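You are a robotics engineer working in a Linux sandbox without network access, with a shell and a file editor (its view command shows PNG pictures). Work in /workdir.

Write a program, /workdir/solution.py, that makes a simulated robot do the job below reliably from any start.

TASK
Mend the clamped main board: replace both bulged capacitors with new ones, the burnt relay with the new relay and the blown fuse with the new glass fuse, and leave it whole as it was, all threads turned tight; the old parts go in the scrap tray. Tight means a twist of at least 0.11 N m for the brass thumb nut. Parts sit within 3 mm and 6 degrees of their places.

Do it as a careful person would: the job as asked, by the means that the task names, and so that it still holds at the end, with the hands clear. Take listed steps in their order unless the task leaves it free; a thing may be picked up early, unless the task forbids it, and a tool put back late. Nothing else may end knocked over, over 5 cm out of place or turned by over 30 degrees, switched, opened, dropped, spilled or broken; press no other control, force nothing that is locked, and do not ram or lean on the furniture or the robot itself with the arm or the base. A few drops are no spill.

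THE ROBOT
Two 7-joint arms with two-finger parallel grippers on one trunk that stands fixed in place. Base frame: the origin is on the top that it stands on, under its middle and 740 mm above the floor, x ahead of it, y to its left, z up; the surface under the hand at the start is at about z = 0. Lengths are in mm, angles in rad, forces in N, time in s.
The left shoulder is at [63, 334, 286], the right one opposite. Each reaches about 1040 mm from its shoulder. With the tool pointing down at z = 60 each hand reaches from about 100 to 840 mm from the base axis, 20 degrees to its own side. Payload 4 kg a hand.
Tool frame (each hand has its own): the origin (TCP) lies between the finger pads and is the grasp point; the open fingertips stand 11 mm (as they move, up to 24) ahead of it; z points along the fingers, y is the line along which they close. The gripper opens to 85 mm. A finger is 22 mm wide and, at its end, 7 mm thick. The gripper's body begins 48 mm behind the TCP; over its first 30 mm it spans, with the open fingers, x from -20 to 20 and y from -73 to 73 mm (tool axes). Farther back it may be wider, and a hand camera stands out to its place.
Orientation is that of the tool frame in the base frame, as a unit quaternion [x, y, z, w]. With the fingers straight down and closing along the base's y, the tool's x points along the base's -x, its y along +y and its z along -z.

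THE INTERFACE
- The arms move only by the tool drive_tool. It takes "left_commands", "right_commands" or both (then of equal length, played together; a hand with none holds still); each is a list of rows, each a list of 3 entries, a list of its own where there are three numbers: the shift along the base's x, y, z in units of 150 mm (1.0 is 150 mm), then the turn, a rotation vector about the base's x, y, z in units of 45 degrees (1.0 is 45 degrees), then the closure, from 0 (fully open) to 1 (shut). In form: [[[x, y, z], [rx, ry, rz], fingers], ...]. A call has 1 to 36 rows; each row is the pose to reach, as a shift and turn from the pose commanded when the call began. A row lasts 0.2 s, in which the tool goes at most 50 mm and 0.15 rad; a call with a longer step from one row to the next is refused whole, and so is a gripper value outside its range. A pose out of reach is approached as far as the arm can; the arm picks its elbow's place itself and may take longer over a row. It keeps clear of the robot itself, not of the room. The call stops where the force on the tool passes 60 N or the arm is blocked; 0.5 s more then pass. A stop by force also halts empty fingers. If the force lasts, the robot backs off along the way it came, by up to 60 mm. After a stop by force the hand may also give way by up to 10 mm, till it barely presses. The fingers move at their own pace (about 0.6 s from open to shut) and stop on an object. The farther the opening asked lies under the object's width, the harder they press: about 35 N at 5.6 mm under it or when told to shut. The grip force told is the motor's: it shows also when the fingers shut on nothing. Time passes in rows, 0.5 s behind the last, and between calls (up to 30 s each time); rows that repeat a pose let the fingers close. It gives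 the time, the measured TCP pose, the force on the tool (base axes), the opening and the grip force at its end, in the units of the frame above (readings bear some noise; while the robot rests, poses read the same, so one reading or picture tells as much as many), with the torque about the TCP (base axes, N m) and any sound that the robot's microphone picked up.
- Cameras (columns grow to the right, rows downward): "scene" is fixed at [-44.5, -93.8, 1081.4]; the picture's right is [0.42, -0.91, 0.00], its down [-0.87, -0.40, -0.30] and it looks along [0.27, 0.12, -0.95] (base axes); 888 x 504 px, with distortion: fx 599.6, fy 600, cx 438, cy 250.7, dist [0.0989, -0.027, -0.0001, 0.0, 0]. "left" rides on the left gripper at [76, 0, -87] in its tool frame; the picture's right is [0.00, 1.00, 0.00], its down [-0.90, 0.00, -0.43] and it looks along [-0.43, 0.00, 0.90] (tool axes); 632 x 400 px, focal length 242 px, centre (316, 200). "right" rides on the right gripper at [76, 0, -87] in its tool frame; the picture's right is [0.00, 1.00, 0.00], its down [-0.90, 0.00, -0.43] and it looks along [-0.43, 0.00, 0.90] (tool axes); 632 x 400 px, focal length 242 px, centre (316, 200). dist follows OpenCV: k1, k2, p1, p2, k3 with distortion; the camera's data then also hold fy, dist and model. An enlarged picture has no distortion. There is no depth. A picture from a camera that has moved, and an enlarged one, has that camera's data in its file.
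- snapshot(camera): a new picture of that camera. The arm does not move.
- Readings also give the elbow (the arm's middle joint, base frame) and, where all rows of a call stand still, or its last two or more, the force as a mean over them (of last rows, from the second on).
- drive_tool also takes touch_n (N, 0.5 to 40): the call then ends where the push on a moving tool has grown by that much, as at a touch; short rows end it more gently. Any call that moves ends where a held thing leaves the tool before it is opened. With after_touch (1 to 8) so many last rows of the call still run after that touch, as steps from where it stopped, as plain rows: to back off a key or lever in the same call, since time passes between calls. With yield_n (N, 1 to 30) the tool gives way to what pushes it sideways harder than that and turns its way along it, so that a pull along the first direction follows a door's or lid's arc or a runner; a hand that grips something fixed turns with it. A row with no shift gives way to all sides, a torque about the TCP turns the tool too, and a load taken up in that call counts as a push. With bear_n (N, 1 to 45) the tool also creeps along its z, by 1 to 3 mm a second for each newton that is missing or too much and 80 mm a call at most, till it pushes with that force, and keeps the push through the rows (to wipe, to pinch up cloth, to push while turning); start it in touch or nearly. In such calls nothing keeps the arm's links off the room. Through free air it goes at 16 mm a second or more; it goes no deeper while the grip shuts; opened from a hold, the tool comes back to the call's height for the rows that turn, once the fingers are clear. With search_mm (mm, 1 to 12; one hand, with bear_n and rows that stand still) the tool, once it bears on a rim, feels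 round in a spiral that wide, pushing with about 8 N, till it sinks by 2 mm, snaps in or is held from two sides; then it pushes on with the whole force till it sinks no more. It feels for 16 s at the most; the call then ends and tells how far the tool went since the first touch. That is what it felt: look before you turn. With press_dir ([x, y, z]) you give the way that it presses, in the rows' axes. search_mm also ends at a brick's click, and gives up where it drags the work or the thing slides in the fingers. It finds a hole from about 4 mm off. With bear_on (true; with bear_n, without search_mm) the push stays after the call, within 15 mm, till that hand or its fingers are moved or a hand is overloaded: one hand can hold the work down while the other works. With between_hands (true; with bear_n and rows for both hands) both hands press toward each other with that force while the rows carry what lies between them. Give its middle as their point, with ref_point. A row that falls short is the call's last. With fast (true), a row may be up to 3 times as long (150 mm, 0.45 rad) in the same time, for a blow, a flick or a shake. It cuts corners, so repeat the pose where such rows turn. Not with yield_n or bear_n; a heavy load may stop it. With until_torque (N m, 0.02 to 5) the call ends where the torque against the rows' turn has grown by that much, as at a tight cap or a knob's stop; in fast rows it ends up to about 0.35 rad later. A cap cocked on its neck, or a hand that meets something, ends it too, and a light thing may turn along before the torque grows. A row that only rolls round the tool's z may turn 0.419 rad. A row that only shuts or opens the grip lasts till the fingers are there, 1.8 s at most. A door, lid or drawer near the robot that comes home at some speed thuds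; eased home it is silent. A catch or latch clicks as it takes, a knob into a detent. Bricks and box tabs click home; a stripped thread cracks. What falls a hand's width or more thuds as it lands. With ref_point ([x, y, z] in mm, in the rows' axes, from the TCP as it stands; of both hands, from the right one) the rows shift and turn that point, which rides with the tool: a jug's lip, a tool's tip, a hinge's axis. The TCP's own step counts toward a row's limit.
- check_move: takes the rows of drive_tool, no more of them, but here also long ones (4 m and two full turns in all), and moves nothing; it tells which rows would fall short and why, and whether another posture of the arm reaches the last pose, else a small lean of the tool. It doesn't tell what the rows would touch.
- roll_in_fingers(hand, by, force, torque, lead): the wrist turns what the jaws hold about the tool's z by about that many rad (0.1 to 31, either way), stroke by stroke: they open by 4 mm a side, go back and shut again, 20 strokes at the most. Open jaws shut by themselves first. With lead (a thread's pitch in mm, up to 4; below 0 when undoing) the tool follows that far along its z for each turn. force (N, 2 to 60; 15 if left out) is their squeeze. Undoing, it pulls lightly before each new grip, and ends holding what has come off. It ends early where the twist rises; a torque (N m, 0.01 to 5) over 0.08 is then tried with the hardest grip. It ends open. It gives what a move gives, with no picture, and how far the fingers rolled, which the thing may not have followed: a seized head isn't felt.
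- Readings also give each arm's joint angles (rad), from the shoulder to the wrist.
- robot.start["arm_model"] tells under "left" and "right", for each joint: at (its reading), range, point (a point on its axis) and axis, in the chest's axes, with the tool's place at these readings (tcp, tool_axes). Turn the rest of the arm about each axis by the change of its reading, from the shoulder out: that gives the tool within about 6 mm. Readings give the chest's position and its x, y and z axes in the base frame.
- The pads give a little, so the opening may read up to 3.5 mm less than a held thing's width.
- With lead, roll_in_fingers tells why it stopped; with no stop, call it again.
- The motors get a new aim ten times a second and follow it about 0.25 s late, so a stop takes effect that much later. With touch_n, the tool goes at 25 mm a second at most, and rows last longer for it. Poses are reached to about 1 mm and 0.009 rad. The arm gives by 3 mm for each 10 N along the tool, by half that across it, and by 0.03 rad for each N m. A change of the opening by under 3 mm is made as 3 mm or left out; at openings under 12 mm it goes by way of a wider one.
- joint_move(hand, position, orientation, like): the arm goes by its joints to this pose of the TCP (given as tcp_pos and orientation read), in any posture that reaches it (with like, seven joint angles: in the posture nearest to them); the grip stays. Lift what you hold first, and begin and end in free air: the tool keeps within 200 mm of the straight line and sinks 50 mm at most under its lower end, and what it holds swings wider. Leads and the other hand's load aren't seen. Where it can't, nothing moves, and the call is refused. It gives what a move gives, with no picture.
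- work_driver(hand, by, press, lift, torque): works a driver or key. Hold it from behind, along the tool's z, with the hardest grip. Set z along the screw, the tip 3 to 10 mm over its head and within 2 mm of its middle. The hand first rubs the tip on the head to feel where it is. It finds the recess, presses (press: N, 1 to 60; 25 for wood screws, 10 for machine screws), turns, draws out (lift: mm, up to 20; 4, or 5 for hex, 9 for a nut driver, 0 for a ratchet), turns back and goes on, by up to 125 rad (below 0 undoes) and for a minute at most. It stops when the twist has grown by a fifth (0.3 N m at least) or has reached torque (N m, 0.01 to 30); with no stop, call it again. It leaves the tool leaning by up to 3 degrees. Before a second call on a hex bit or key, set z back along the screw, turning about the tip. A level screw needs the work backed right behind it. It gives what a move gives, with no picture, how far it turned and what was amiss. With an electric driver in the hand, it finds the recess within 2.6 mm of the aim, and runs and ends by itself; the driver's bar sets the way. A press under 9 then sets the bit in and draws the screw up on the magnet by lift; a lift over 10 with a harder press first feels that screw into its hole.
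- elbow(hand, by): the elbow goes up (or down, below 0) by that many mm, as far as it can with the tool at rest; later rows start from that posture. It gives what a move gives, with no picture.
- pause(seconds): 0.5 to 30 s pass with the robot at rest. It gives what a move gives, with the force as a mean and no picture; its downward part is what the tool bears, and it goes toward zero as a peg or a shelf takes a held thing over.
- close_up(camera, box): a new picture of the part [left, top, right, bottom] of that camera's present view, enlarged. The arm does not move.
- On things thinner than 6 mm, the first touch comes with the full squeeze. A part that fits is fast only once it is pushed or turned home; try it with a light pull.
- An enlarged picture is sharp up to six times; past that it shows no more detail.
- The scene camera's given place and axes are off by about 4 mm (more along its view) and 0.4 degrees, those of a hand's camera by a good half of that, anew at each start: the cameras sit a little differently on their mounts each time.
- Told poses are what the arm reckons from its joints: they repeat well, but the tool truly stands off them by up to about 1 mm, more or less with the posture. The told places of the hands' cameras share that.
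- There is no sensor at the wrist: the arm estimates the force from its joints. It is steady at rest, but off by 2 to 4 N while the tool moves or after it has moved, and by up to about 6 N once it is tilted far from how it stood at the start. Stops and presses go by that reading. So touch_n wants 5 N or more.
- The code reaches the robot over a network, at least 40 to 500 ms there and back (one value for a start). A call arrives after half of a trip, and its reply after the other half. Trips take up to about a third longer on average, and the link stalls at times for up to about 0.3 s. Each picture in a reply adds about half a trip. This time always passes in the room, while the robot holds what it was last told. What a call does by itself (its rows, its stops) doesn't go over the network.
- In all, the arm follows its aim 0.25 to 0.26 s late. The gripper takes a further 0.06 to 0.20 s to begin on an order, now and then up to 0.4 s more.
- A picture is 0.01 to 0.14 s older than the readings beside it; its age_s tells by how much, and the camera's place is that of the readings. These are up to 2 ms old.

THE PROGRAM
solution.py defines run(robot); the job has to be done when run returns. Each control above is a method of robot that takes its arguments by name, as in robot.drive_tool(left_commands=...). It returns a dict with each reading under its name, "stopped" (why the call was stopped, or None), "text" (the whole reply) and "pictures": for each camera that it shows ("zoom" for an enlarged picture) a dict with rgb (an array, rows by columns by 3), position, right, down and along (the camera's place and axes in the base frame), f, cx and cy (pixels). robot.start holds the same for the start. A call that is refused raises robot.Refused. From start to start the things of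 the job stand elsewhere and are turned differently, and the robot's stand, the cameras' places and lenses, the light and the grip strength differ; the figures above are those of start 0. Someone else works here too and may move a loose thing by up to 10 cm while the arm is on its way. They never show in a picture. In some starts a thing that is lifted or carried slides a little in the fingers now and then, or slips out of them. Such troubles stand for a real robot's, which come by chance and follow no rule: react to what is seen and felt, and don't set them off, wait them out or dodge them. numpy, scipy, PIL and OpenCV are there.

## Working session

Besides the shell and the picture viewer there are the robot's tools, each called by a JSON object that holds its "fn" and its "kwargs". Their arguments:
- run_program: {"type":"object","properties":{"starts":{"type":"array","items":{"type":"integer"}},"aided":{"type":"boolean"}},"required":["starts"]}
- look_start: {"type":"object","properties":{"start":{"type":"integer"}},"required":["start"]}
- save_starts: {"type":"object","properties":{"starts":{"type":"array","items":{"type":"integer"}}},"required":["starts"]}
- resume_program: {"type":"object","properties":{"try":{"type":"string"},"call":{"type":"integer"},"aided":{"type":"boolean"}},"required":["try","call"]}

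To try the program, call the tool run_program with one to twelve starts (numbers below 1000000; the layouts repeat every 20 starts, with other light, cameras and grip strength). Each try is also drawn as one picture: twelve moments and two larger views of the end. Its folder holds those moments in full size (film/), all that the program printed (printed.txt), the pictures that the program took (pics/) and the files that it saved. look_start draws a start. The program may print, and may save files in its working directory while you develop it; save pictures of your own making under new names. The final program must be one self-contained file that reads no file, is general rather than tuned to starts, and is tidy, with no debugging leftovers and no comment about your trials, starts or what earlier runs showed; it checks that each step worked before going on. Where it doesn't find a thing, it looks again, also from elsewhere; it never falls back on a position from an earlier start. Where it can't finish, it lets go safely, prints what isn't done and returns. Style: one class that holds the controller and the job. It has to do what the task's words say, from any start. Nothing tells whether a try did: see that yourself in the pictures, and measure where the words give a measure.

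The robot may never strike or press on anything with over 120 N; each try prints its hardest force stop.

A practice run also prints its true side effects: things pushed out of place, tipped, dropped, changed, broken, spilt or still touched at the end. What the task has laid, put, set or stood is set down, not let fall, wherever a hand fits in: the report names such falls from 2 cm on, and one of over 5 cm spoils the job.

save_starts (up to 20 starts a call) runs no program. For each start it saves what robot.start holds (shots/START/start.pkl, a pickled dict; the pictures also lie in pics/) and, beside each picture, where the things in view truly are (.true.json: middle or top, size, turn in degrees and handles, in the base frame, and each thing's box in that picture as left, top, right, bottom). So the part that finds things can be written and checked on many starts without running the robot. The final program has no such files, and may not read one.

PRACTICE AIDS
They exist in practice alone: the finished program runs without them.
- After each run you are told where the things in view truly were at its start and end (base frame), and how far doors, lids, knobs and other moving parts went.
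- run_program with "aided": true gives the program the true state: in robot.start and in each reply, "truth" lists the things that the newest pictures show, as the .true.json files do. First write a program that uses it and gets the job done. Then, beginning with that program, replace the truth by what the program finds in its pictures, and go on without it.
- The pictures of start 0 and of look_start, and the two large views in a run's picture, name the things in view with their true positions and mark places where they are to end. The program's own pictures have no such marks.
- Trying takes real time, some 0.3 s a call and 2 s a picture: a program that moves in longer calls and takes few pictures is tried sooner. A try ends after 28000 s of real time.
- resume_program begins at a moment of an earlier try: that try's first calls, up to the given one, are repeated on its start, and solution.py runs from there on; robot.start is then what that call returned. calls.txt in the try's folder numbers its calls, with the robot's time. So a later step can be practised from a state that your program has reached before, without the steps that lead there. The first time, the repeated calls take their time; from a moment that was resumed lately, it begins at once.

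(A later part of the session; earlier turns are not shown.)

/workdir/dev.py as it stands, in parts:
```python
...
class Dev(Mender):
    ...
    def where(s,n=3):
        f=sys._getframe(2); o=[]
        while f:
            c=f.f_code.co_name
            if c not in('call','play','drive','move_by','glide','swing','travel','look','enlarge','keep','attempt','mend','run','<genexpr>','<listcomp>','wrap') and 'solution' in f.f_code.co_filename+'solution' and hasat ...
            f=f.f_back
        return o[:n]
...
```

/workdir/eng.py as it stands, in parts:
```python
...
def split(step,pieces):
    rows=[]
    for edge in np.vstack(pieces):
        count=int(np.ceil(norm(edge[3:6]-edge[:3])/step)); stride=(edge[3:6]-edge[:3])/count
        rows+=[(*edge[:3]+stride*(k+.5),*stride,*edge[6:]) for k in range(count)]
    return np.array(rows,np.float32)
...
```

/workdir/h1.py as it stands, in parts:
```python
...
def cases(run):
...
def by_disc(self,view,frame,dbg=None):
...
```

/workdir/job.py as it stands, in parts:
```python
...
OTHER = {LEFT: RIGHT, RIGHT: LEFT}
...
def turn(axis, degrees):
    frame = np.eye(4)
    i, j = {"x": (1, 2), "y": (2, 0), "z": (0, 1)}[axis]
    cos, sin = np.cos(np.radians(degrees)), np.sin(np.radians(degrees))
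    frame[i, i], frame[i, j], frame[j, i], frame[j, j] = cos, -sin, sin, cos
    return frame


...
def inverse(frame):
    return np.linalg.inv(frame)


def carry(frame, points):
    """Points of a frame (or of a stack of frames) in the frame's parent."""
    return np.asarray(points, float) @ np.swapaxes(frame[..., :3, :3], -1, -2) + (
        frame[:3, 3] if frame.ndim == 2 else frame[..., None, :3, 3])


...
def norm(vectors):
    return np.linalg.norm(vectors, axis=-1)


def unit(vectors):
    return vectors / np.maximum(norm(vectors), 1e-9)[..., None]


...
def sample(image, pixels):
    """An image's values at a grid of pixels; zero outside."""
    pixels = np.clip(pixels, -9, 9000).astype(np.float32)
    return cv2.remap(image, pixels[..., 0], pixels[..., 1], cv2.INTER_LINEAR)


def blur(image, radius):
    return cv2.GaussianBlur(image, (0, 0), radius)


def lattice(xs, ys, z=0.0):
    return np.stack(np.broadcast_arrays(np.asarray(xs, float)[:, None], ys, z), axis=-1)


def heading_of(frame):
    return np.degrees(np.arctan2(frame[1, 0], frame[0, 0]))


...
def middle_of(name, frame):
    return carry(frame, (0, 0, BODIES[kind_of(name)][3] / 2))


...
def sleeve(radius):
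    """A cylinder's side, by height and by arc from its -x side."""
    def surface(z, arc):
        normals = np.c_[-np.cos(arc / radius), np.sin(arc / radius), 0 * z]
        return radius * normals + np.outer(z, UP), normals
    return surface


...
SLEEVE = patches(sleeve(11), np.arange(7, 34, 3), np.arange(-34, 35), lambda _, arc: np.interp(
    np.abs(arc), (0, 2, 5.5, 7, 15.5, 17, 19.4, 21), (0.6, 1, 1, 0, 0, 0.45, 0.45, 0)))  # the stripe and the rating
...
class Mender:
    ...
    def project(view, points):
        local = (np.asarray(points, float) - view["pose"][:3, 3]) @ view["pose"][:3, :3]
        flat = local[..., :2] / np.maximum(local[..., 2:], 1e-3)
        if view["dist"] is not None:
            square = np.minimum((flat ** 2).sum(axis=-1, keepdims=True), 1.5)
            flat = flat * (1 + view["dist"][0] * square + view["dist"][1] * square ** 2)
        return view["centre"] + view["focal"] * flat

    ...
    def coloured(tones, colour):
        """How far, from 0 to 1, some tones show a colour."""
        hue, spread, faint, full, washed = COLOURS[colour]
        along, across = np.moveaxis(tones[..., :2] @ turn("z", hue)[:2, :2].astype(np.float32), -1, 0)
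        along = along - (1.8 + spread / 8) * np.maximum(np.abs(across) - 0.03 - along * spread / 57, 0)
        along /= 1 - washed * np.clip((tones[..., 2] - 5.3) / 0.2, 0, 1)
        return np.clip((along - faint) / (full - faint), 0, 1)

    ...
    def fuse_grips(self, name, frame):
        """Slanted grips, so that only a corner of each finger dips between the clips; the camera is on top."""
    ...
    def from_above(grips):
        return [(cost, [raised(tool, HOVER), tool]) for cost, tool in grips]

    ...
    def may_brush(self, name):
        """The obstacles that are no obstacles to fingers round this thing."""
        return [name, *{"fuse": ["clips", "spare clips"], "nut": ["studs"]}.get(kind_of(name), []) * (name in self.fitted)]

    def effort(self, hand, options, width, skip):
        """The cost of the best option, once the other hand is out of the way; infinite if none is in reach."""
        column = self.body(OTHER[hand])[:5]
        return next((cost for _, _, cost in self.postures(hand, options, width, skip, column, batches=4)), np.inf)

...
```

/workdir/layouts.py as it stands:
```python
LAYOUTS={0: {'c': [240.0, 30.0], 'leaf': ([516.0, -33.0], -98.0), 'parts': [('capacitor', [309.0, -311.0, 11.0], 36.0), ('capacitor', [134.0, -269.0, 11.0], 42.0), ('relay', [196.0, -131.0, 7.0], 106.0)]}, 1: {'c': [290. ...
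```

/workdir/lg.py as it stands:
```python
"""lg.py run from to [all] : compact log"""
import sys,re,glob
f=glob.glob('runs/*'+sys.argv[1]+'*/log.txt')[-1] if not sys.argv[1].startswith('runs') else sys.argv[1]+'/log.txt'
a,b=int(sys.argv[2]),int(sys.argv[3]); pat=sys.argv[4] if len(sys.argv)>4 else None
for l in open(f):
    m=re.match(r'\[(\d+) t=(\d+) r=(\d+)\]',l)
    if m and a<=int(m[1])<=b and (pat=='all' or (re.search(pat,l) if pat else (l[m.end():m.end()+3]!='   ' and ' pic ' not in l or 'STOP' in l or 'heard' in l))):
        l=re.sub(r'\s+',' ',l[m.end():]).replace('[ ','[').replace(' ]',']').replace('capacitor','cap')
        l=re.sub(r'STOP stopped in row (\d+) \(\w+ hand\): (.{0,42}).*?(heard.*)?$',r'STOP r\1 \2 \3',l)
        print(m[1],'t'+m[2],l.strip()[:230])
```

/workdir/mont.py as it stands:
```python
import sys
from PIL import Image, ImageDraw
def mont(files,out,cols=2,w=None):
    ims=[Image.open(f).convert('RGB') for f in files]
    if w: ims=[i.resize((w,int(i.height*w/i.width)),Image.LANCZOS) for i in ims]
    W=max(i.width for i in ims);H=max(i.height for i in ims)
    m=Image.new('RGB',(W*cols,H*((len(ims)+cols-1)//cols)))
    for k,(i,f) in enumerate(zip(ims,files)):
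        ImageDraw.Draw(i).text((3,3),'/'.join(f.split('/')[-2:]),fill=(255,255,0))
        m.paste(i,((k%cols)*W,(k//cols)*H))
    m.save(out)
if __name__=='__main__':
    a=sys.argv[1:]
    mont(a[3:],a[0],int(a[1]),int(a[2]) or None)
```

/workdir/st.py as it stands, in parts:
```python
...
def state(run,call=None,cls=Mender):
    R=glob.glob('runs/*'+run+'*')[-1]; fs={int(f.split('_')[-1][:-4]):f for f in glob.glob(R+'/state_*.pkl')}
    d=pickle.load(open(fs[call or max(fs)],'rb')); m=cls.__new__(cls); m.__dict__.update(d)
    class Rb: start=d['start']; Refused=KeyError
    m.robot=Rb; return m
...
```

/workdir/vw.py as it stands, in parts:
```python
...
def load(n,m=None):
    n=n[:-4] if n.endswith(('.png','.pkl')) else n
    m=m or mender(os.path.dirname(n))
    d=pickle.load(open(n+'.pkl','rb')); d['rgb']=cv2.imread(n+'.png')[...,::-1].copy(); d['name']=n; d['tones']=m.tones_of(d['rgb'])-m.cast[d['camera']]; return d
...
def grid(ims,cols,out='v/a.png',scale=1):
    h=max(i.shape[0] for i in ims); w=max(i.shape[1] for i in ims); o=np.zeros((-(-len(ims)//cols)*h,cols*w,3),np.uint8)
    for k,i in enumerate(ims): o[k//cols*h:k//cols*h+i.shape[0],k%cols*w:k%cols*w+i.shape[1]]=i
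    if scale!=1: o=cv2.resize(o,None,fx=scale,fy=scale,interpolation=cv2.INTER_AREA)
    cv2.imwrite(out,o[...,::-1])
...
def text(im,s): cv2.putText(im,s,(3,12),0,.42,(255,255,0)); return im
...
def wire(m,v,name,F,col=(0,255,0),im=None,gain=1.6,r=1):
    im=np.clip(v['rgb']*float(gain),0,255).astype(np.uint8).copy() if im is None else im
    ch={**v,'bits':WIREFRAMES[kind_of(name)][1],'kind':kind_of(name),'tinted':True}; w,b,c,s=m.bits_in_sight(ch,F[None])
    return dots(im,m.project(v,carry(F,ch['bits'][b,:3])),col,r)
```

```bash
cd /workdir; R=runs/018_start414; python3 mont.py v/a.png 3 500 $R/v050*.png $R/v051*.png $R/v067*.png $R/v068*.png $R/v102*.png $R/v103*.png
```

```text
(no output)
```

View /workdir/v/a.png

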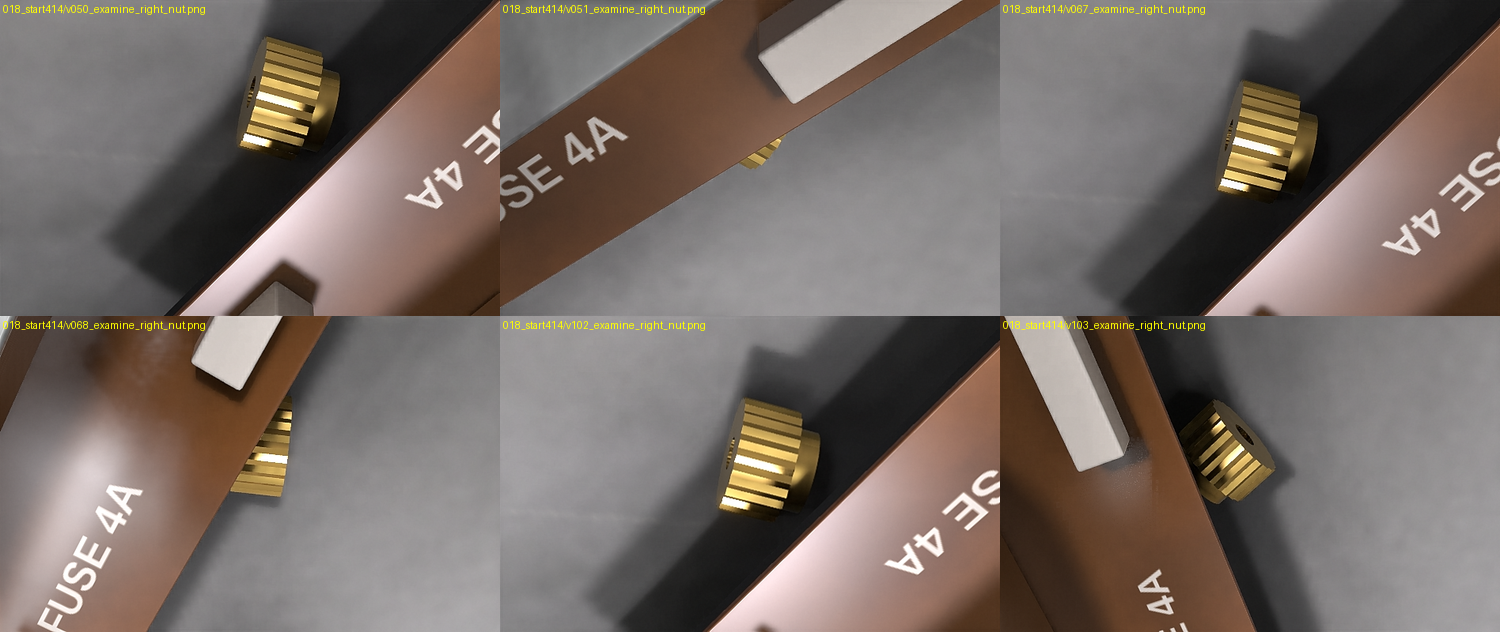

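```bash
cd /workdir; export OMP_NUM_THREADS=1; cat fake.py | head -70; cat > i1.py <<'E'
from st import *
for run in ('412','409','415','408','411','419','413'):
    fs=sorted(int(f.split('_')[-1][:-4]) for f in glob.glob(f'runs/018_start{run}/state_*.pkl'))
    m=state('018_start'+run,fs[4])
    for n in ('cover',): m.things.pop(n,None)
    print(run,m.board[:2,3].round())
    for name in ('blown fuse','new fuse'):
        G=m.fuse_grips(name,m.things[name]); keys=list(product((1,-1),(45,38),(0,7,-7,14,-14)))
        for h in OTHER:
            o=[]
            for side,p in product((1,-1),(45,38)):
                g=[x for x,k in zip(G,keys) if k[:2]==(side,p)]
                o.append('%d/%d:%.1f'%(side,p,m.effort(h,m.from_above(g),15,m.may_brush(name))))
            print('  ',name,h,*o)
E
python3 i1.py
```

```text
"""offline kinematic stand-in for checking the planner: fake.py layouts [seed] [-v]"""
import pickle,json,sys,time,numpy as np,traceback
from job import *
from layouts import LAYOUTS
np.set_printoptions(precision=1,suppress=True,linewidth=200)
class Fake:
    class Refused(Exception): pass
    def __init__(f,s):
        f.start=pickle.load(open(f'shots/{s}/start.pkl','rb')); f.q={h:np.array(f.start[h+'_joint angles']) for h in OTHER}; f.op={h:85. for h in OTHER}; f.t=0; f.want=0; f.n=0
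    def reply(f):
        r={'stopped':None,'text':'heard: snap twist','t':f.t}; f.n+=1
        for h in OTHER:
            T=f.m.forward(h,f.q[h][None])[0][0]
            r.update({h+'_tcp_pos':T[:3,3].tolist(),h+'_orientation':Rotation.from_matrix(T[:3,:3]).as_quat().tolist(),h+'_joint angles':f.q[h].tolist(),h+'_opening':f.op[h],h+'_wrist_force':[0,0,0]})
        return r
    def roll_in_fingers(f,**k): return f.reply()
    def joint_move(f,hand,position,orientation,like):
        f.t+=0.8+np.abs(f.q[hand]-like).max()/.35; f.q[hand]=np.array(like); return f.reply()
    def drive_tool(f,left_commands=None,right_commands=None,**kw):
        h=LEFT if left_commands else RIGHT; rows=left_commands or right_commands
        T=f.m.forward(h,f.q[h][None])[0][0]
        for d,r,c in rows:
            G=pose(T[:3,3]+np.array(d)*150,Rotation.from_rotvec(np.array(r)*np.pi/4).as_matrix()@T[:3,:3])
            q,e=f.m.converge(h,f.q[h][None],G[None],4); f.q[h]=q[0]
            if e[0]<0.03: f.m.say('!!ease',h)
        w=85*(1-c); f.op[h]=w if w>0 else (f.op[h] if f.m.held[h] else f.want); f.t+=.2*len(rows)+.7
        return f.reply()
def lying(nm,c,top,roll=-90):
    h=BODIES[kind_of(nm)][3]
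    return shift(*c)@turn('z',top)@turn('y',90)@turn('z',roll)@shift(z=-h/2+3)
class Sim(Mender):
    verbose=False; out=[]
    def say(s,*a):
        s.out.append(' '.join(map(str,a)))
        if s.verbose: print('    ',*a,flush=True)
    def close_on(s,hand,name,frame):
        s.robot.want=np.ptp(extent(name,s.pinched(name,inverse(s.tool(hand))@frame),ACROSS))-1.5; super().close_on(hand,name,frame)
        s.say(hand[0].upper()+'g%.0f'%np.degrees(np.arccos(np.clip(-s.held[hand][1][2,2],-1,1))))
    def glance(s,hand,name): return True
    def measure_hold(s,hand): pass
    def search(s,name): s.astray.discard(name)
    def sight_in_hand(s,looker,frame,name): return frame
    def find_holes(s,hand,kind,seat): return seat
    def tray_spots(s,h):
        s.work_with(h)
        if not s.view_from(h,middle_of('tray',s.things['tray']),230,slants=(14,26),skip=['tray']): raise NoWay('tray')
        return [(0,carry(s.things['tray'],(x,y,4))) for x in (-42,-21,0,21,42) for y in (-27,0,27)]
    def shows_stripe(s,name):
        F=s.things[name]
        for hand in sorted(OTHER,key=s.height):
            s.work_with(hand)
            if s.view_from(hand,middle_of(name,F),170,np.array([0,25,-25,50,-50]),(42,30),[name]): s.say('view',hand[0],(carry(s.tool(hand),s.mount[hand][:3,3])-middle_of(name,F)).round()); return True
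        s.say('NOVIEW'); return True
    def comes_away(s): return True
    def press_home(s,hand,tool,*a,**k): s.glide(hand,tool); return True
    def put(s,hand,places):
        n=s.held[hand][0]; super().put(hand,places)
        if 'new' in n:
            F=s.things[n]; mid=middle_of(n,F)
            if abs(F[2,2])<.7:
                F=squared(n,F,UP); s.things[n]=shift(z=-lowest(n,F,False))@F
            s.say('put',(mid-s.board[:3,3])[:2].round())
    def setup(s,n,rng,moved=False):
        L=LAYOUTS[n]; s.furnish(shift(*L['c'])); B=s.board; half,length,lean=LEAFLET
        foot=shift(*L['leaf'][0])@turn('z',L['leaf'][1]+90)@shift(x=-96.5)
        s.solids["leaflet"] = [solid(foot @ turn("y", lean), -5, 8, -half - 3, half + 3, 0, length + 3),solid(foot, 0, 193, -half - 3, half + 3, 0, 4),solid(foot, 60, 193, -half - 3, half + 3, 0, 110)]
        s.things['tray']=B@shift(130,250); s.things['foam']=B@shift(38,-260); end=s.things['foam']@shift(*SPARE_FUSE)
        s.things["new fuse"] = end @ turn("x", 90) @ shift(z=-16); s.fitted.add('new fuse'); s.solids["spare clips"] = [solid(end, -7, 7, y, y + 8, -11, 4) for y in (-18, 10)]
        names=iter(REPLACEMENTS.values())
        for k,c,yaw in sorted(L['parts']):
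412 [191.  78.]
   blown fuse left 1/45:inf 1/38:inf -1/45:5.8 -1/38:7.1
   blown fuse right 1/45:inf 1/38:inf -1/45:inf -1/38:inf
   new fuse left 1/45:1.1 1/38:2.5 -1/45:inf -1/38:inf
   new fuse right 1/45:2.3 1/38:2.8 -1/45:inf -1/38:inf
409 [190.  31.]
   blown fuse left 1/45:inf 1/38:inf -1/45:4.4 -1/38:7.2
   blown fuse right 1/45:inf 1/38:7.2 -1/45:inf -1/38:inf
   new fuse left 1/45:1.0 1/38:3.0 -1/45:inf -1/38:inf
   new fuse right 1/45:1.9 1/38:3.2 -1/45:inf -1/38:inf
415 [191. 130.]
   blown fuse left 1/45:inf 1/38:inf -1/45:2.8 -1/38:4.1
   blown fuse right 1/45:inf 1/38:inf -1/45:4.6 -1/38:2.9
   new fuse left 1/45:3.7 1/38:2.6 -1/45:inf -1/38:inf
   new fuse right 1/45:1.9 1/38:3.0 -1/45:inf -1/38:inf
408 [240.  29.]
   blown fuse left 1/45:inf 1/38:inf -1/45:2.8 -1/38:4.1
   blown fuse right 1/45:3.3 1/38:3.8 -1/45:inf -1/38:inf
   new fuse left 1/45:1.0 1/38:2.2 -1/45:inf -1/38:inf
   new fuse right 1/45:2.1 1/38:2.8 -1/45:inf -1/38:inf
411 [239.  78.]
   blown fuse left 1/45:inf 1/38:inf -1/45:3.0 -1/38:3.8
   blown fuse right 1/45:6.5 1/38:7.1 -1/45:inf -1/38:6.4
   new fuse left 1/45:1.1 1/38:3.5 -1/45:inf -1/38:inf
   new fuse right 1/45:2.1 1/38:2.9 -1/45:inf -1/38:inf
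419 [289.  80.]
   blown fuse left 1/45:inf 1/38:inf -1/45:2.6 -1/38:3.5
   blown fuse right 1/45:3.8 1/38:3.9 -1/45:2.9 -1/38:2.6
   new fuse left 1/45:1.2 1/38:2.0 -1/45:inf -1/38:inf
   new fuse right 1/45:1.9 1/38:2.8 -1/45:8.0 -1/38:inf
413 [241.  30.]
   blown fuse left 1/45:inf 1/38:inf -1/45:3.2 -1/38:3.8
   blown fuse right 1/45:3.2 1/38:4.0 -1/45:inf -1/38:inf
   new fuse left 1/45:1.7 1/38:2.4 -1/45:inf -1/38:inf
   new fuse right 1/45:1.9 1/38:2.9 -1/45:inf -1/38:inf
```

```bash
cd /workdir; R=runs/018_start413; ls $R/*.png | xargs -n1 basename | tr '\n' ' '; python3 mont.py v/a.png 3 500 $R/pics/000_scene.png $(ls $R/*glance_burnt*.png | head -1) $(ls $R/*glance_blown*.png| head -1) $(ls $R/*glance_new_fuse*.png| head -1) $(ls $R/*tray_spots_blown*.png| head -1) $(ls $R/*study_cover*.png| sed -n 2p)
```

```text
film.png v001_find_board_set_up.png v002_study_cover_set_up.png v003_study_cover_set_up.png v004_study_cover_set_up.png v005_study_cover_set_up.png v006_study_cover_set_up.png v007_study_cover_set_up.png v008_study_cover_set_up.png v009_study_cover_set_up.png v010_study_cover_set_up.png v011_study_cover_set_up.png v012_study_cover_set_up.png v013_study_cover_set_up.png v014_search_set_up.png v015_search_set_up.png v016_search_set_up.png v017_examine_set_up.png v018_search_set_up.png v019_search_set_up.png v020_search_set_up.png v021_search_set_up.png v022_examine_set_up.png v023_find_spare_fuse_set_up.png v024_find_spare_fuse_set_up.png v025_search_set_up.png v026_search_set_up.png v027_search_set_up.png v028_examine_set_up.png v029_examine_set_up.png v030_search_set_up.png v031_search_set_up.png v032_search_set_up.png v033_examine_set_up.png v034_examine_set_up.png v035_search_set_up.png v036_examine_set_up.png v037_examine_set_up.png v038_search_set_up.png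 v039_search_set_up.png v040_search_set_up.png v041_examine_set_up.png v042_examine_set_up.png v043_examine_set_up.png v044_measure_hold_left_nut.png v045_measure_hold_right_nut.png v046_measure_hold_take_cover_off.png v047_measure_hold_take_cover_off.png v048_find_bulged_find_bulged.png v049_measure_hold_first_bulged_capacitor.png v050_tray_spots_first_bulged_capacitor.png v051_measure_hold_first_bulged_capacitor.png v052_glance_first_new_capacitor.png v053_measure_hold_first_new_capacitor.png v054_measure_hold_first_new_capacitor.png v055_search_first_new_capacitor.png v056_search_first_new_capacitor.png v057_search_first_new_capacitor.png v058_examine_first_new_capacitor.png v059_examine_first_new_capacitor.png v060_glance_first_new_capacitor.png v061_measure_hold_first_new_capacitor.png v062_measure_hold_first_new_capacitor.png v063_sight_in_hand_first_new_capacitor.png v064_sight_in_hand_first_new_capacitor.png v065_measure_hold_first_new_capacitor.png v066_measure_hold_first_new_capacitor.png v067_find_holes_first_new_capacitor.png v068_measure_hold_first_new_capacitor.png v069_find_holes_first_new_capacitor.png v070_shows_stripe_first_new_capacitor.png v071_measure_hold_second_bulged_capacitor.png v072_tray_spots_second_bulged_capacitor.png v073_measure_hold_second_bulged_capacitor.png v074_glance_second_new_capacitor.png v075_measure_hold_second_new_capacitor.png v076_measure_hold_second_new_capacitor.png v077_sight_in_hand_second_new_capacitor.png v078_sight_in_hand_second_new_capacitor.png v079_measure_hold_second_new_capacitor.png v080_measure_hold_second_new_capacitor.png v081_find_holes_second_new_capacitor.png v082_shows_stripe_second_new_capacitor.png v083_measure_hold_burnt_relay.png v084_tray_spots_burnt_relay.png v085_measure_hold_burnt_relay.png v086_glance_new_relay.png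 v087_measure_hold_new_relay.png v088_measure_hold_new_relay.png v089_search_new_relay.png v090_search_new_relay.png v091_search_new_relay.png v092_examine_new_relay.png v093_examine_new_relay.png v094_examine_new_relay.png v095_glance_new_relay.png v096_measure_hold_new_relay.png v097_measure_hold_new_relay.png v098_sight_in_hand_new_relay.png v099_sight_in_hand_new_relay.png v100_measure_hold_new_relay.png v101_measure_hold_new_relay.png v102_find_holes_new_relay.png v103_measure_hold_blown_fuse.png v104_tray_spots_blown_fuse.png v105_measure_hold_blown_fuse.png v106_glance_new_fuse.png v107_measure_hold_new_fuse.png v108_measure_hold_new_fuse.png v109_glance_put_cover_on.png v110_measure_hold_put_cover_on.png v111_measure_hold_put_cover_on.png v112_measure_hold_put_cover_on.png v113_glance_left_nut.png v114_measure_hold_left_nut.png v115_measure_hold_left_nut.png v116_glance_right_nut.png v117_measure_hold_right_nut.png v118_measure_hold_right_nut.png ls: cannot access 'runs/018_start413/*glance_burnt*.png': No such file or directory
ls: cannot access 'runs/018_start413/*glance_blown*.png': No such file or directory
```

View /workdir/v/a.png

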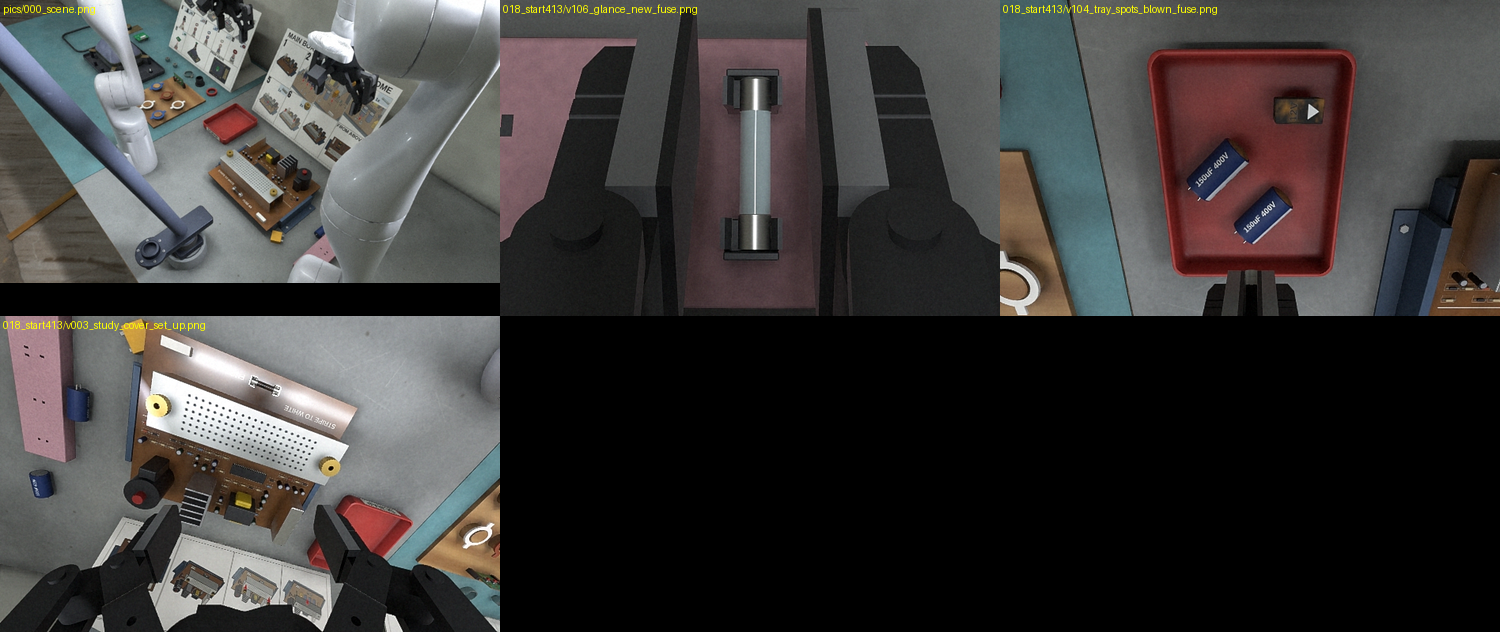

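```bash
cd /workdir; for f in runs/01[3-8]*/log.txt; do n=$(grep -c "left the tool" $f); echo -n "$(echo $f | cut -c6-17):$n "; done; echo; grep -h "slipped out" runs/01[3-8]*/log.txt | cut -c1-190; python3 lg.py 018_start410 86 200 'TROUBLE|hold|comes_away' | cut -c1-170 | head -30
```

```text
013_start200:0 013_start202:0 013_start209:0 014_start201:0 014_start205:0 014_start208:0 014_start217:2 015_start220:0 015_start221:0 015_start222:0 015_start226:0 016_start300:0 016_start301:0 016_start302:0 016_start303:0 016_start304:0 016_start305:0 016_start306:0 016_start307:1 016_start308:0 016_start309:0 016_start310:0 016_start311:0 017_start321:0 018_start408:0 018_start409:0 018_start410:0 018_start411:0 018_start412:0 018_start413:0 018_start414:1 018_start415:0 018_start416:0 018_start417:0 018_start418:0 018_start419:1 
[191 t=442 r=653] TROUBLE RuntimeError('the cover slipped out of the right hand') take_cover_off/glide/drive/play/check_hold
[404 t=855 r=1321] TROUBLE RuntimeError('the first new capacitor slipped out of the right hand') plug_in/fetch/hand_over/meet/travel/<genexpr>/swing/check_hold
[430 t=911 r=1407] TROUBLE RuntimeError('the first new capacitor slipped out of the right hand') plug_in/fetch/pick_up/take/glide/drive/play/check_hold
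[214 t=487 r=725] TROUBLE RuntimeError('the first new capacitor slipped out of the right hand') plug_in/fetch/pick_up/take/glide/drive/play/check_hold
[153 t=440 r=664] TROUBLE RuntimeError('the right nut slipped out of the right hand') take_nut_off/put_aside/put/approach/travel/<genexpr>/swing/check_hold
[181 t=485 r=707] TROUBLE RuntimeError('the right nut slipped out of the right hand') take_nut_off/put_aside/put/approach/convey/glide/drive/play/check_hold
[203 t=558 r=822] TROUBLE RuntimeError('the first bulged capacitor slipped out of the left hand') scrap/get_hold_of/pick_up/take/glide/drive/play/check_hold
[299 t=710 r=1093] TROUBLE RuntimeError('the second new capacitor slipped out of the right hand') fit/plug_in/fetch/hand_over/meet/travel/<genexpr>/swing/check_hold
96 t246 d r 3 comes_away/unscrew [239. 120.5 113.8] F [1.5 7.4 -8.4] Tz 0.05 op 18.0
97 t247 d r 1 comes_away/unscrew [239. 120.5 113.8] F [1.1 5. 1.] Tz 0.05 op 18.0
102 t262 d r 3 comes_away/unscrew [239.1 120.1 115.5] F [0.8 8.4 -10.1] Tz 0.13 op 18.4
103 t263 d r 1 comes_away/unscrew [239.1 120.1 115.5] F [0. 5.3 0.8] Tz 0.12 op 18.4
108 t278 d r 4 comes_away/unscrew [239. 119.5 117.7] F [2. 7.3 -9.5] Tz -0.06 op 18.8
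109 t279 d r 1 comes_away/unscrew [239. 119.5 117.7] F [1.6 4.9 -1.5] Tz -0.05 op 18.8
114 t294 d r 3 comes_away/unscrew [238.7 118.2 123.4] F [-0.1 0.7 0.7] Tz -0.03 op 18.8
115 t295 TROUBLE NoWay('the right hand has no free way') take_nut_off/put_aside/put/approach
115 t295 TROUBLE NoWay('the right hand has no free way') take_nut_off/put_aside/put/approach
115 t295 TROUBLE NoWay('the right hand has no free way') take_nut_off/put_aside/put/approach
115 t295 TROUBLE NoWay('the right hand has no free way') take_nut_off/put_aside/put/approach
115 t295 TROUBLE NoWay('the right hand has no free way') take_nut_off/put_aside/put/approach
115 t295 TROUBLE NoWay('the right hand has no free way') take_nut_off/put_aside/put/approach
```

```bash
cd /workdir; export OMP_NUM_THREADS=1; cat > i2.py <<'E'
from st import *
# in-hand views of new caps: misprint at right roll vs best wrong roll, symmetric / asymmetric
def mis(self,view,frames,k):
    blue, red = self.coloured(view["tones"], "capacitor"), view["tones"][..., 0] + view["tones"][..., 2]
    points, normals = carry(frames, SLEEVE[:, :3]), SLEEVE[:, 3:6] @ frames[:, :3, :3].swapaxes(1, 2)
    sight, pixels = view["pose"][:3, 3] - points, self.project(view, points)
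    facing = np.clip((normals * unit(sight)).sum(axis=2) - 0.2, 0, 0.4)
    weights = facing[0] * sample(blue, pixels[:1])[0] + 1e-9
    white = np.clip(2 * (red - weights @ sample(red, pixels[:1])[0] / weights.sum()) - 0.9, 0, 1) * (1 - blue)
    seen = sample(blur(white.astype(np.float32), 0.8 * view["focal"][0] / norm(sight[0, 0])), pixels)
    e=seen - SLEEVE[:, 6]
    return 2.5 * (facing * np.where(e>0,k,1)*e ** 2).sum(axis=1)
rolls=np.arange(0,360,3); T=np.array([turn('z',r) for r in rolls]); far=(rolls>35)&(rolls<325)
for R in sorted(glob.glob('runs/018_*')):
    m=state(R[5:]); o=[]
    fs=sorted(glob.glob(R+'/v*.pkl')); n=0
    for a,b in zip(fs,fs[1:]):
        if 'measure_hold' in a and 'new_cap' in a and n<12:
            v=load(a,m); w=pickle.load(open(b,'rb')); h=v['camera']
            if not w['held'][h] or 'new' not in w['held'][h][0]: continue
            F=v['tool'][h]@w['held'][h][1]; n+=1
            s=[mis(m,v,F@T,k) for k in (1,.25)]
            o.append('%s:%s'%(os.path.basename(a)[1:4],'/'.join('%.0f'%(x[far].min()-x[~far].min()) for x in s)))
    print(R[-3:],*o)
E
python3 i2.py
```

```text
408 049:-1/-1 057:9/2 058:8/2 061:-1/-1 062:-1/-1 069:34/6 077:-1/-1 078:0/-0 081:-0/-0 082:-1/-1 084:-1/-0
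409 051:-0/-1 052:-1/-1 055:-0/-0 056:-0/-0 058:-0/-0 065:2/-1 066:-1/-1 069:-0/-0 070:-0/-0
410
411 050:-4/-2
412 048:-0/-1 049:-0/-1 052:-0/-0 053:-0/-0 055:-0/-0 057:0/-0 059:-0/-0 061:-0/-0 063:0/-0 065:0/0 067:-0/-0 069:0/0
413 053:7/1 061:1/2 062:2/2 065:-0/-0 066:-0/-0 068:-0/-0 075:-1/-1 076:0/-0 079:-0/-0 080:-0/-0
414
415 049:1/-1 050:1/-1 053:-0/-0 054:0/0 056:0/0 058:-0/-0 060:-0/-0 062:-0/-0 064:-0/-0 066:0/0 068:0/-0 070:-0/-0
416 049:1/1 057:-0/-1 058:0/-0 061:-0/-0 062:-0/-0 064:-0/-0 066:-0/-0 068:0/0 075:4/2 076:3/2 079:-0/-0 080:-0/-0
417 049:4/2 050:6/5 053:-0/-0 054:-0/-0 056:-0/-0 058:-0/-0 060:-0/-0 067:-0/-0 068:55/11
418 076:1/-1 084:3/-0 085:1/-1 088:-0/-0 089:-0/-0 091:-0/-0 098:-0/-0 099:-0/-0 102:-0/-0 103:-0/-0 105:-0/-0 107:-0/-0
419 049:4/2 050:4/2 053:-1/-1 054:-1/-0 074:3/-0 075:3/-0 078:-1/-0 079:-0/-0
```

```bash
cd /workdir; export OMP_NUM_THREADS=1; cat > i3.py <<'E'
from st import *
from layouts import LAYOUTS
for R in sorted(glob.glob('runs/%s_*'%(sys.argv[1] if (sys:=__import__('sys')).argv[1:] else '018'))):
    m=state(R[5:]); n=int(R.split('start')[1])%20; c=np.array(LAYOUTS[n]['c'])
    H={h:[] for h in OTHER}
    for f in sorted(glob.glob(R+'/v*study_cover*.pkl')):
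        v=pickle.load(open(f,'rb'))
        if v['focal'][0]>260: H[v['camera']].append(int(heading_of(v['tool'][v['camera']])))
    print(R[-3:],c,*[f"{h[0]} {H[h]} err {((m.bias[h]@m.board)[:2,3]-c[:2]).round(1)} yaw {heading_of(m.bias[h]@m.board):.2f} mount {m.mount_error[h][:3,3].round(1)}" for h in OTHER])
E
python3 i3.py
```

```text
408 [240.  30.] l [-159, -69, 70] err [ 0.9 -1. ] yaw 0.11 mount [-0.1 -0.1 -0.8] r [159, -109, 110] err [ 0.4 -0.9] yaw 0.23 mount [ 0.5 -0.5  2.2]
409 [190.  30.] l [-159, -110, 69] err [0.2 0.7] yaw -0.05 mount [ 0.9  1.3 -1.4] r [159, -109, 110] err [0.4 1. ] yaw 0.03 mount [ 0.1 -0.4 -0.1]
410 [240.  30.] l [-159, -110, 69] err [-0.4  0.7] yaw -0.11 mount [1.3 1.  1.2] r [159, -109, 110] err [-0.2 -0.5] yaw 0.57 mount [-0.1  1.8 -0.1]
411 [240.  80.] l [-159, -89, 70] err [-0.3 -1.3] yaw 0.22 mount [-1.4 -3.2  7. ] r [160, -109, 90] err [-0.5 -2.2] yaw 0.41 mount [-1.8  1.8  2.4]
412 [190.  80.] l [-179, -70, 70] err [0.5 0.2] yaw 0.09 mount [ 0.7  0.3 -2.3] r [159, -110, 110] err [ 0.7 -1.6] yaw -0.07 mount [0.3 0.4 3.2]
413 [240.  30.] l [-159, -69, 70] err [ 0.8 -0.6] yaw 0.15 mount [ 1.6 -0.2  0.2] r [159, -109, 110] err [ 0.9 -0.2] yaw 0.23 mount [-0.4 -0.8  0.1]
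414 [290.  30.] l [-159, -90, 70] err [ 0.3 -0.5] yaw 0.09 mount [3.6 2.4 3.4] r [160, -70, 69] err [ 0.4 -1.2] yaw 0.03 mount [ 1.2 -0.3  3.8]
415 [190. 130.] l [159, -89, 70] err [0.4 0.8] yaw 0.20 mount [ 2.7  1.3 -0.5] r [160, -110, 90] err [1.  0.1] yaw 0.04 mount [-0.2  1.3  3.9]
416 [240.  30.] l [-160, -109, 69] err [ 0.4 -0.2] yaw -0.13 mount [0.6 1.1 1.5] r [159, -69, 69] err [0.8 0.3] yaw -0.06 mount [ 0.1  0.  -1.2]
417 [290.  80.] l [-160, -70, 69] err [-0.4  0.7] yaw -0.11 mount [-0.4 -0.6  3.9] r [160, -69, 70] err [-0.3  0.4] yaw -0.04 mount [-0.1  1.4  4.1]
418 [290. 130.] l [-159, -70, 69] err [-0.6 -0.9] yaw -0.12 mount [1.4 0.4 0.3] r [159, -70, 70] err [-0.2 -0.9] yaw -0.04 mount [ 0.4  1.  -1.3]
419 [290.  80.] l [-160, -90, 70] err [-0.5 -0.2] yaw 0.11 mount [-1.6  0.5 -0. ] r [159, -70, 69] err [-0.8 -0.4] yaw -0.28 mount [-1.  -1.4 -1.7]
```

```bash
cd /workdir; export OMP_NUM_THREADS=1; cat > i4.py <<'E'
from h1 import *
def by_text(self,view,frame):
    red=blur(view['rgb'][...,0].astype(np.float32),0.8)
    x,y,_=carry(inverse(frame),view['pose'][:3,3]); side=np.sign(y)
    arcs=side*18.2+np.arange(-80,81)*0.1; zs=np.arange(4,36,.2)
    u,v,_=lattice(zs,arcs).reshape(-1,3).T
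    P=sleeve(11)(u,v)[0].reshape(len(zs),len(arcs),3)
    im=sample(red,self.project(view,carry(frame,P)))
    e=np.abs(im[4:]-im[:-4]).mean(axis=0); e=np.convolve(e,np.ones(41)/41,'same')
    k=e.argmax(); return np.degrees((k-80)*0.1/11),e[k],np.median(e)
C=[c for c in cases('018') if 'cap' in c['name']]; pickle.dump([],open('v/x.pkl','wb'))
last=None
for k,c in enumerate(C):
    if k>66 and k<100 and k%4: continue
    d=[]; F=by_disc(c['m'],c['v'],c['old'],d); a,e,md=by_text(c['m'],c['v'],F); g=inverse(c['tool'])@F
    if last!=c['R']: print('\n'+c['R'][-3:],end=' '); last=c['R']
    print('[r%.0f t%.1f c%.0f e%.0f]'%(np.degrees(np.arcsin(g[0,0])),a,d[2],e),end='')
E
python3 i4.py
```

```text
408 [r-2 t-0.5 c4 e45][r-1 t0.0 c2 e45][r-2 t0.0 c3 e37]
409 [r1 t-0.5 c6 e54][r1 t0.0 c6 e49][r1 t-0.5 c4 e50]
412 [r0 t1.6 c8 e34][r-1 t1.0 c8 e34][r-1 t1.0 c9 e31][r-1 t1.6 c9 e33][r-1 t1.0 c10 e28][r-1 t1.0 c10 e27][r-1 t1.0 c9 e25][r-0 t2.6 c5 e21][r-1 t1.6 c4 e18][r-2 t1.0 c5 e11][r-2 t1.0 c6 e10][r-2 t1.6 c8 e29]
413 [r-1 t1.6 c9 e31][r-1 t1.6 c9 e32][r-1 t1.0 c10 e32]
415 [r-1 t0.0 c3 e58][r-0 t-0.5 c3 e59][r-0 t-0.5 c3 e59][r0 t-1.6 c2 e57][r-2 t0.0 c2 e51][r-2 t0.0 c1 e45][r0 t-2.6 c1 e49][r-2 t-0.5 c1 e48][r-2 t-0.5 c2 e46][r-2 t-0.5 c2 e43][r-2 t-0.5 c1 e46][r-3 t0.0 c1 e44][r-3 t-0.5 c2 e41][r-3 t0.0 c1 e44][r-2 t-1.6 c1 e43][r-3 t-0.5 c1 e41][r-3 t-1.0 c2 e39][r-4 t-0.5 c1 e38][r-5 t0.0 c2 e35][r-6 t-0.5 c2 e33][r-6 t-1.0 c1 e34][r-7 t0.0 c2 e32][r-8 t0.0 c3 e29][r-8 t-0.5 c2 e24][r-9 t-0.5 c2 e25][r-1 t0.0 c2 e41]
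416 [r-0 t1.0 c6 e42][r-1 t1.0 c8 e40][r-1 t1.0 c7 e39][r-2 t1.0 c9 e37][r1 t-0.5 c7 e31]
417 [r-1 t1.0 c6 e26][r-2 t1.0 c5 e26][r-2 t1.0 c9 e23][r-2 t1.6 c8 e25]
418 [r1 t-1.0 c2 e56][r0 t0.5 c2 e47][r-13 t11.5 c2 e37][r-13 t10.9 c2 e32][r-14 t10.9 c2 e33][r-13 t10.4 c2 e29][r-14 t10.9 c1 e27][r-14 t11.5 c0 e29][r-14 t10.9 c1 e30][r-14 t11.5 c1 e30][r-14 t11.5 c1 e31][r-14 t11.5 c0 e27][r-18 t15.1 c0 e29][r-15 t12.0 c1 e22][r-13 t10.9 c1 e26][r-13 t10.9 c1 e22][r-13 t9.9 c1 e26][r-14 t10.9 c0 e21][r-14 t10.9 c0 e19]
419 [r-0 t1.0 c9 e27][r-1 t-0.5 c5 e42]
```

```bash
cd /workdir; python3 lg.py 018_start418 0 410 'second.new.cap' | cut -c1-170 | head -40
```

```text
51 t144 best second new cap 2 [212.62 -5.53 22.26] 0.52
51 t144 FOUND second new cap [210.89 0.75 11.29] z [0.06 1. 0.] x [-0.59 0.03 0.81]
372 t959 STEP fit second new cap second bulged cap
377 t971 pic v097_glance_second_new_cap
377 t971 glance second new cap [-1.05 -0.3 -0.13] [-2.55 -44.91 -0.19] 0.53
384 t982 pic v098_measure_hold_second_new_cap
384 t982 hold second new cap mid [-15.77 0.24 27.98] d [0.52 0.24 -0.83] [0.5 2.12 1.26] 0.32
389 t997 pic v099_measure_hold_second_new_cap
389 t997 hold second new cap mid [-15.73 -0.68 27.12] d [0.05 -0.92 -0.86] [-0.93 -0.5 0.24] 0.34
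390 t997 pic v100_sight_in_hand_second_new_cap
390 t997 sight second new cap [2.19 -1.59 0.59] [-6.9 1.46 -3.85] 0.48
392 t1002 pic v101_sight_in_hand_second_new_cap
392 t1002 sight second new cap [-2.6 0.59 0.26] [-4.44 -0.89 -2.05] 0.43
398 t1012 pic v102_measure_hold_second_new_cap
398 t1012 hold second new cap mid [1.37 1.2 21.92] d [1.27 1.2 -0.8] [-0.01 -2.29 -2.08] 0.3
405 t1029 pic v103_measure_hold_second_new_cap
405 t1029 hold second new cap mid [2.92 0.44 21.79] d [1.54 -0.76 -0.12] [0.27 -0.26 -3.55] 0.31
406 t1029 pic v104_find_holes_second_new_cap
```

```bash
cd /workdir; export OMP_NUM_THREADS=1; python3 - <<'E'
from st import *
R='runs/018_start418'; m=state(R[5:]); n='second new capacitor'
fs=sorted(glob.glob(R+'/v*.pkl')); idx={int(os.path.basename(f)[1:4]):f for f in fs}
ex=[k for k in idx if 'examine_set_up' in idx[k]]; print(ex)
ims=[]
F0=pickle.load(open(idx[97],'rb'))['things'][n]
for k in ex:
    v=load(idx[k],m); p=m.project(v,middle_of(n,F0))
    if (abs(p-(316,200))<120).all() and v['focal'][0]>500: ims.append(text(wire(m,v,n,F0,gain=1.3),str(k)))
for k in (97,98,99,100,101):
    v=load(idx[k],m); w=pickle.load(open(idx[k+1],'rb')); h=[h for h in OTHER if v['held'][h] or w['held'][h]][0]
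    F=F0 if k==97 else v['tool'][h]@w['held'][h][1] if k<100 else v['tool'][h]@v['held'][h][1]
    ims.append(text(wire(m,v,n,F,gain=1.3),str(k)))
grid([i[:,80:552] for i in ims],4,scale=.8)
E
```

```text
[17, 21, 27, 28, 32, 33, 37, 38, 39, 40, 41, 42]
```

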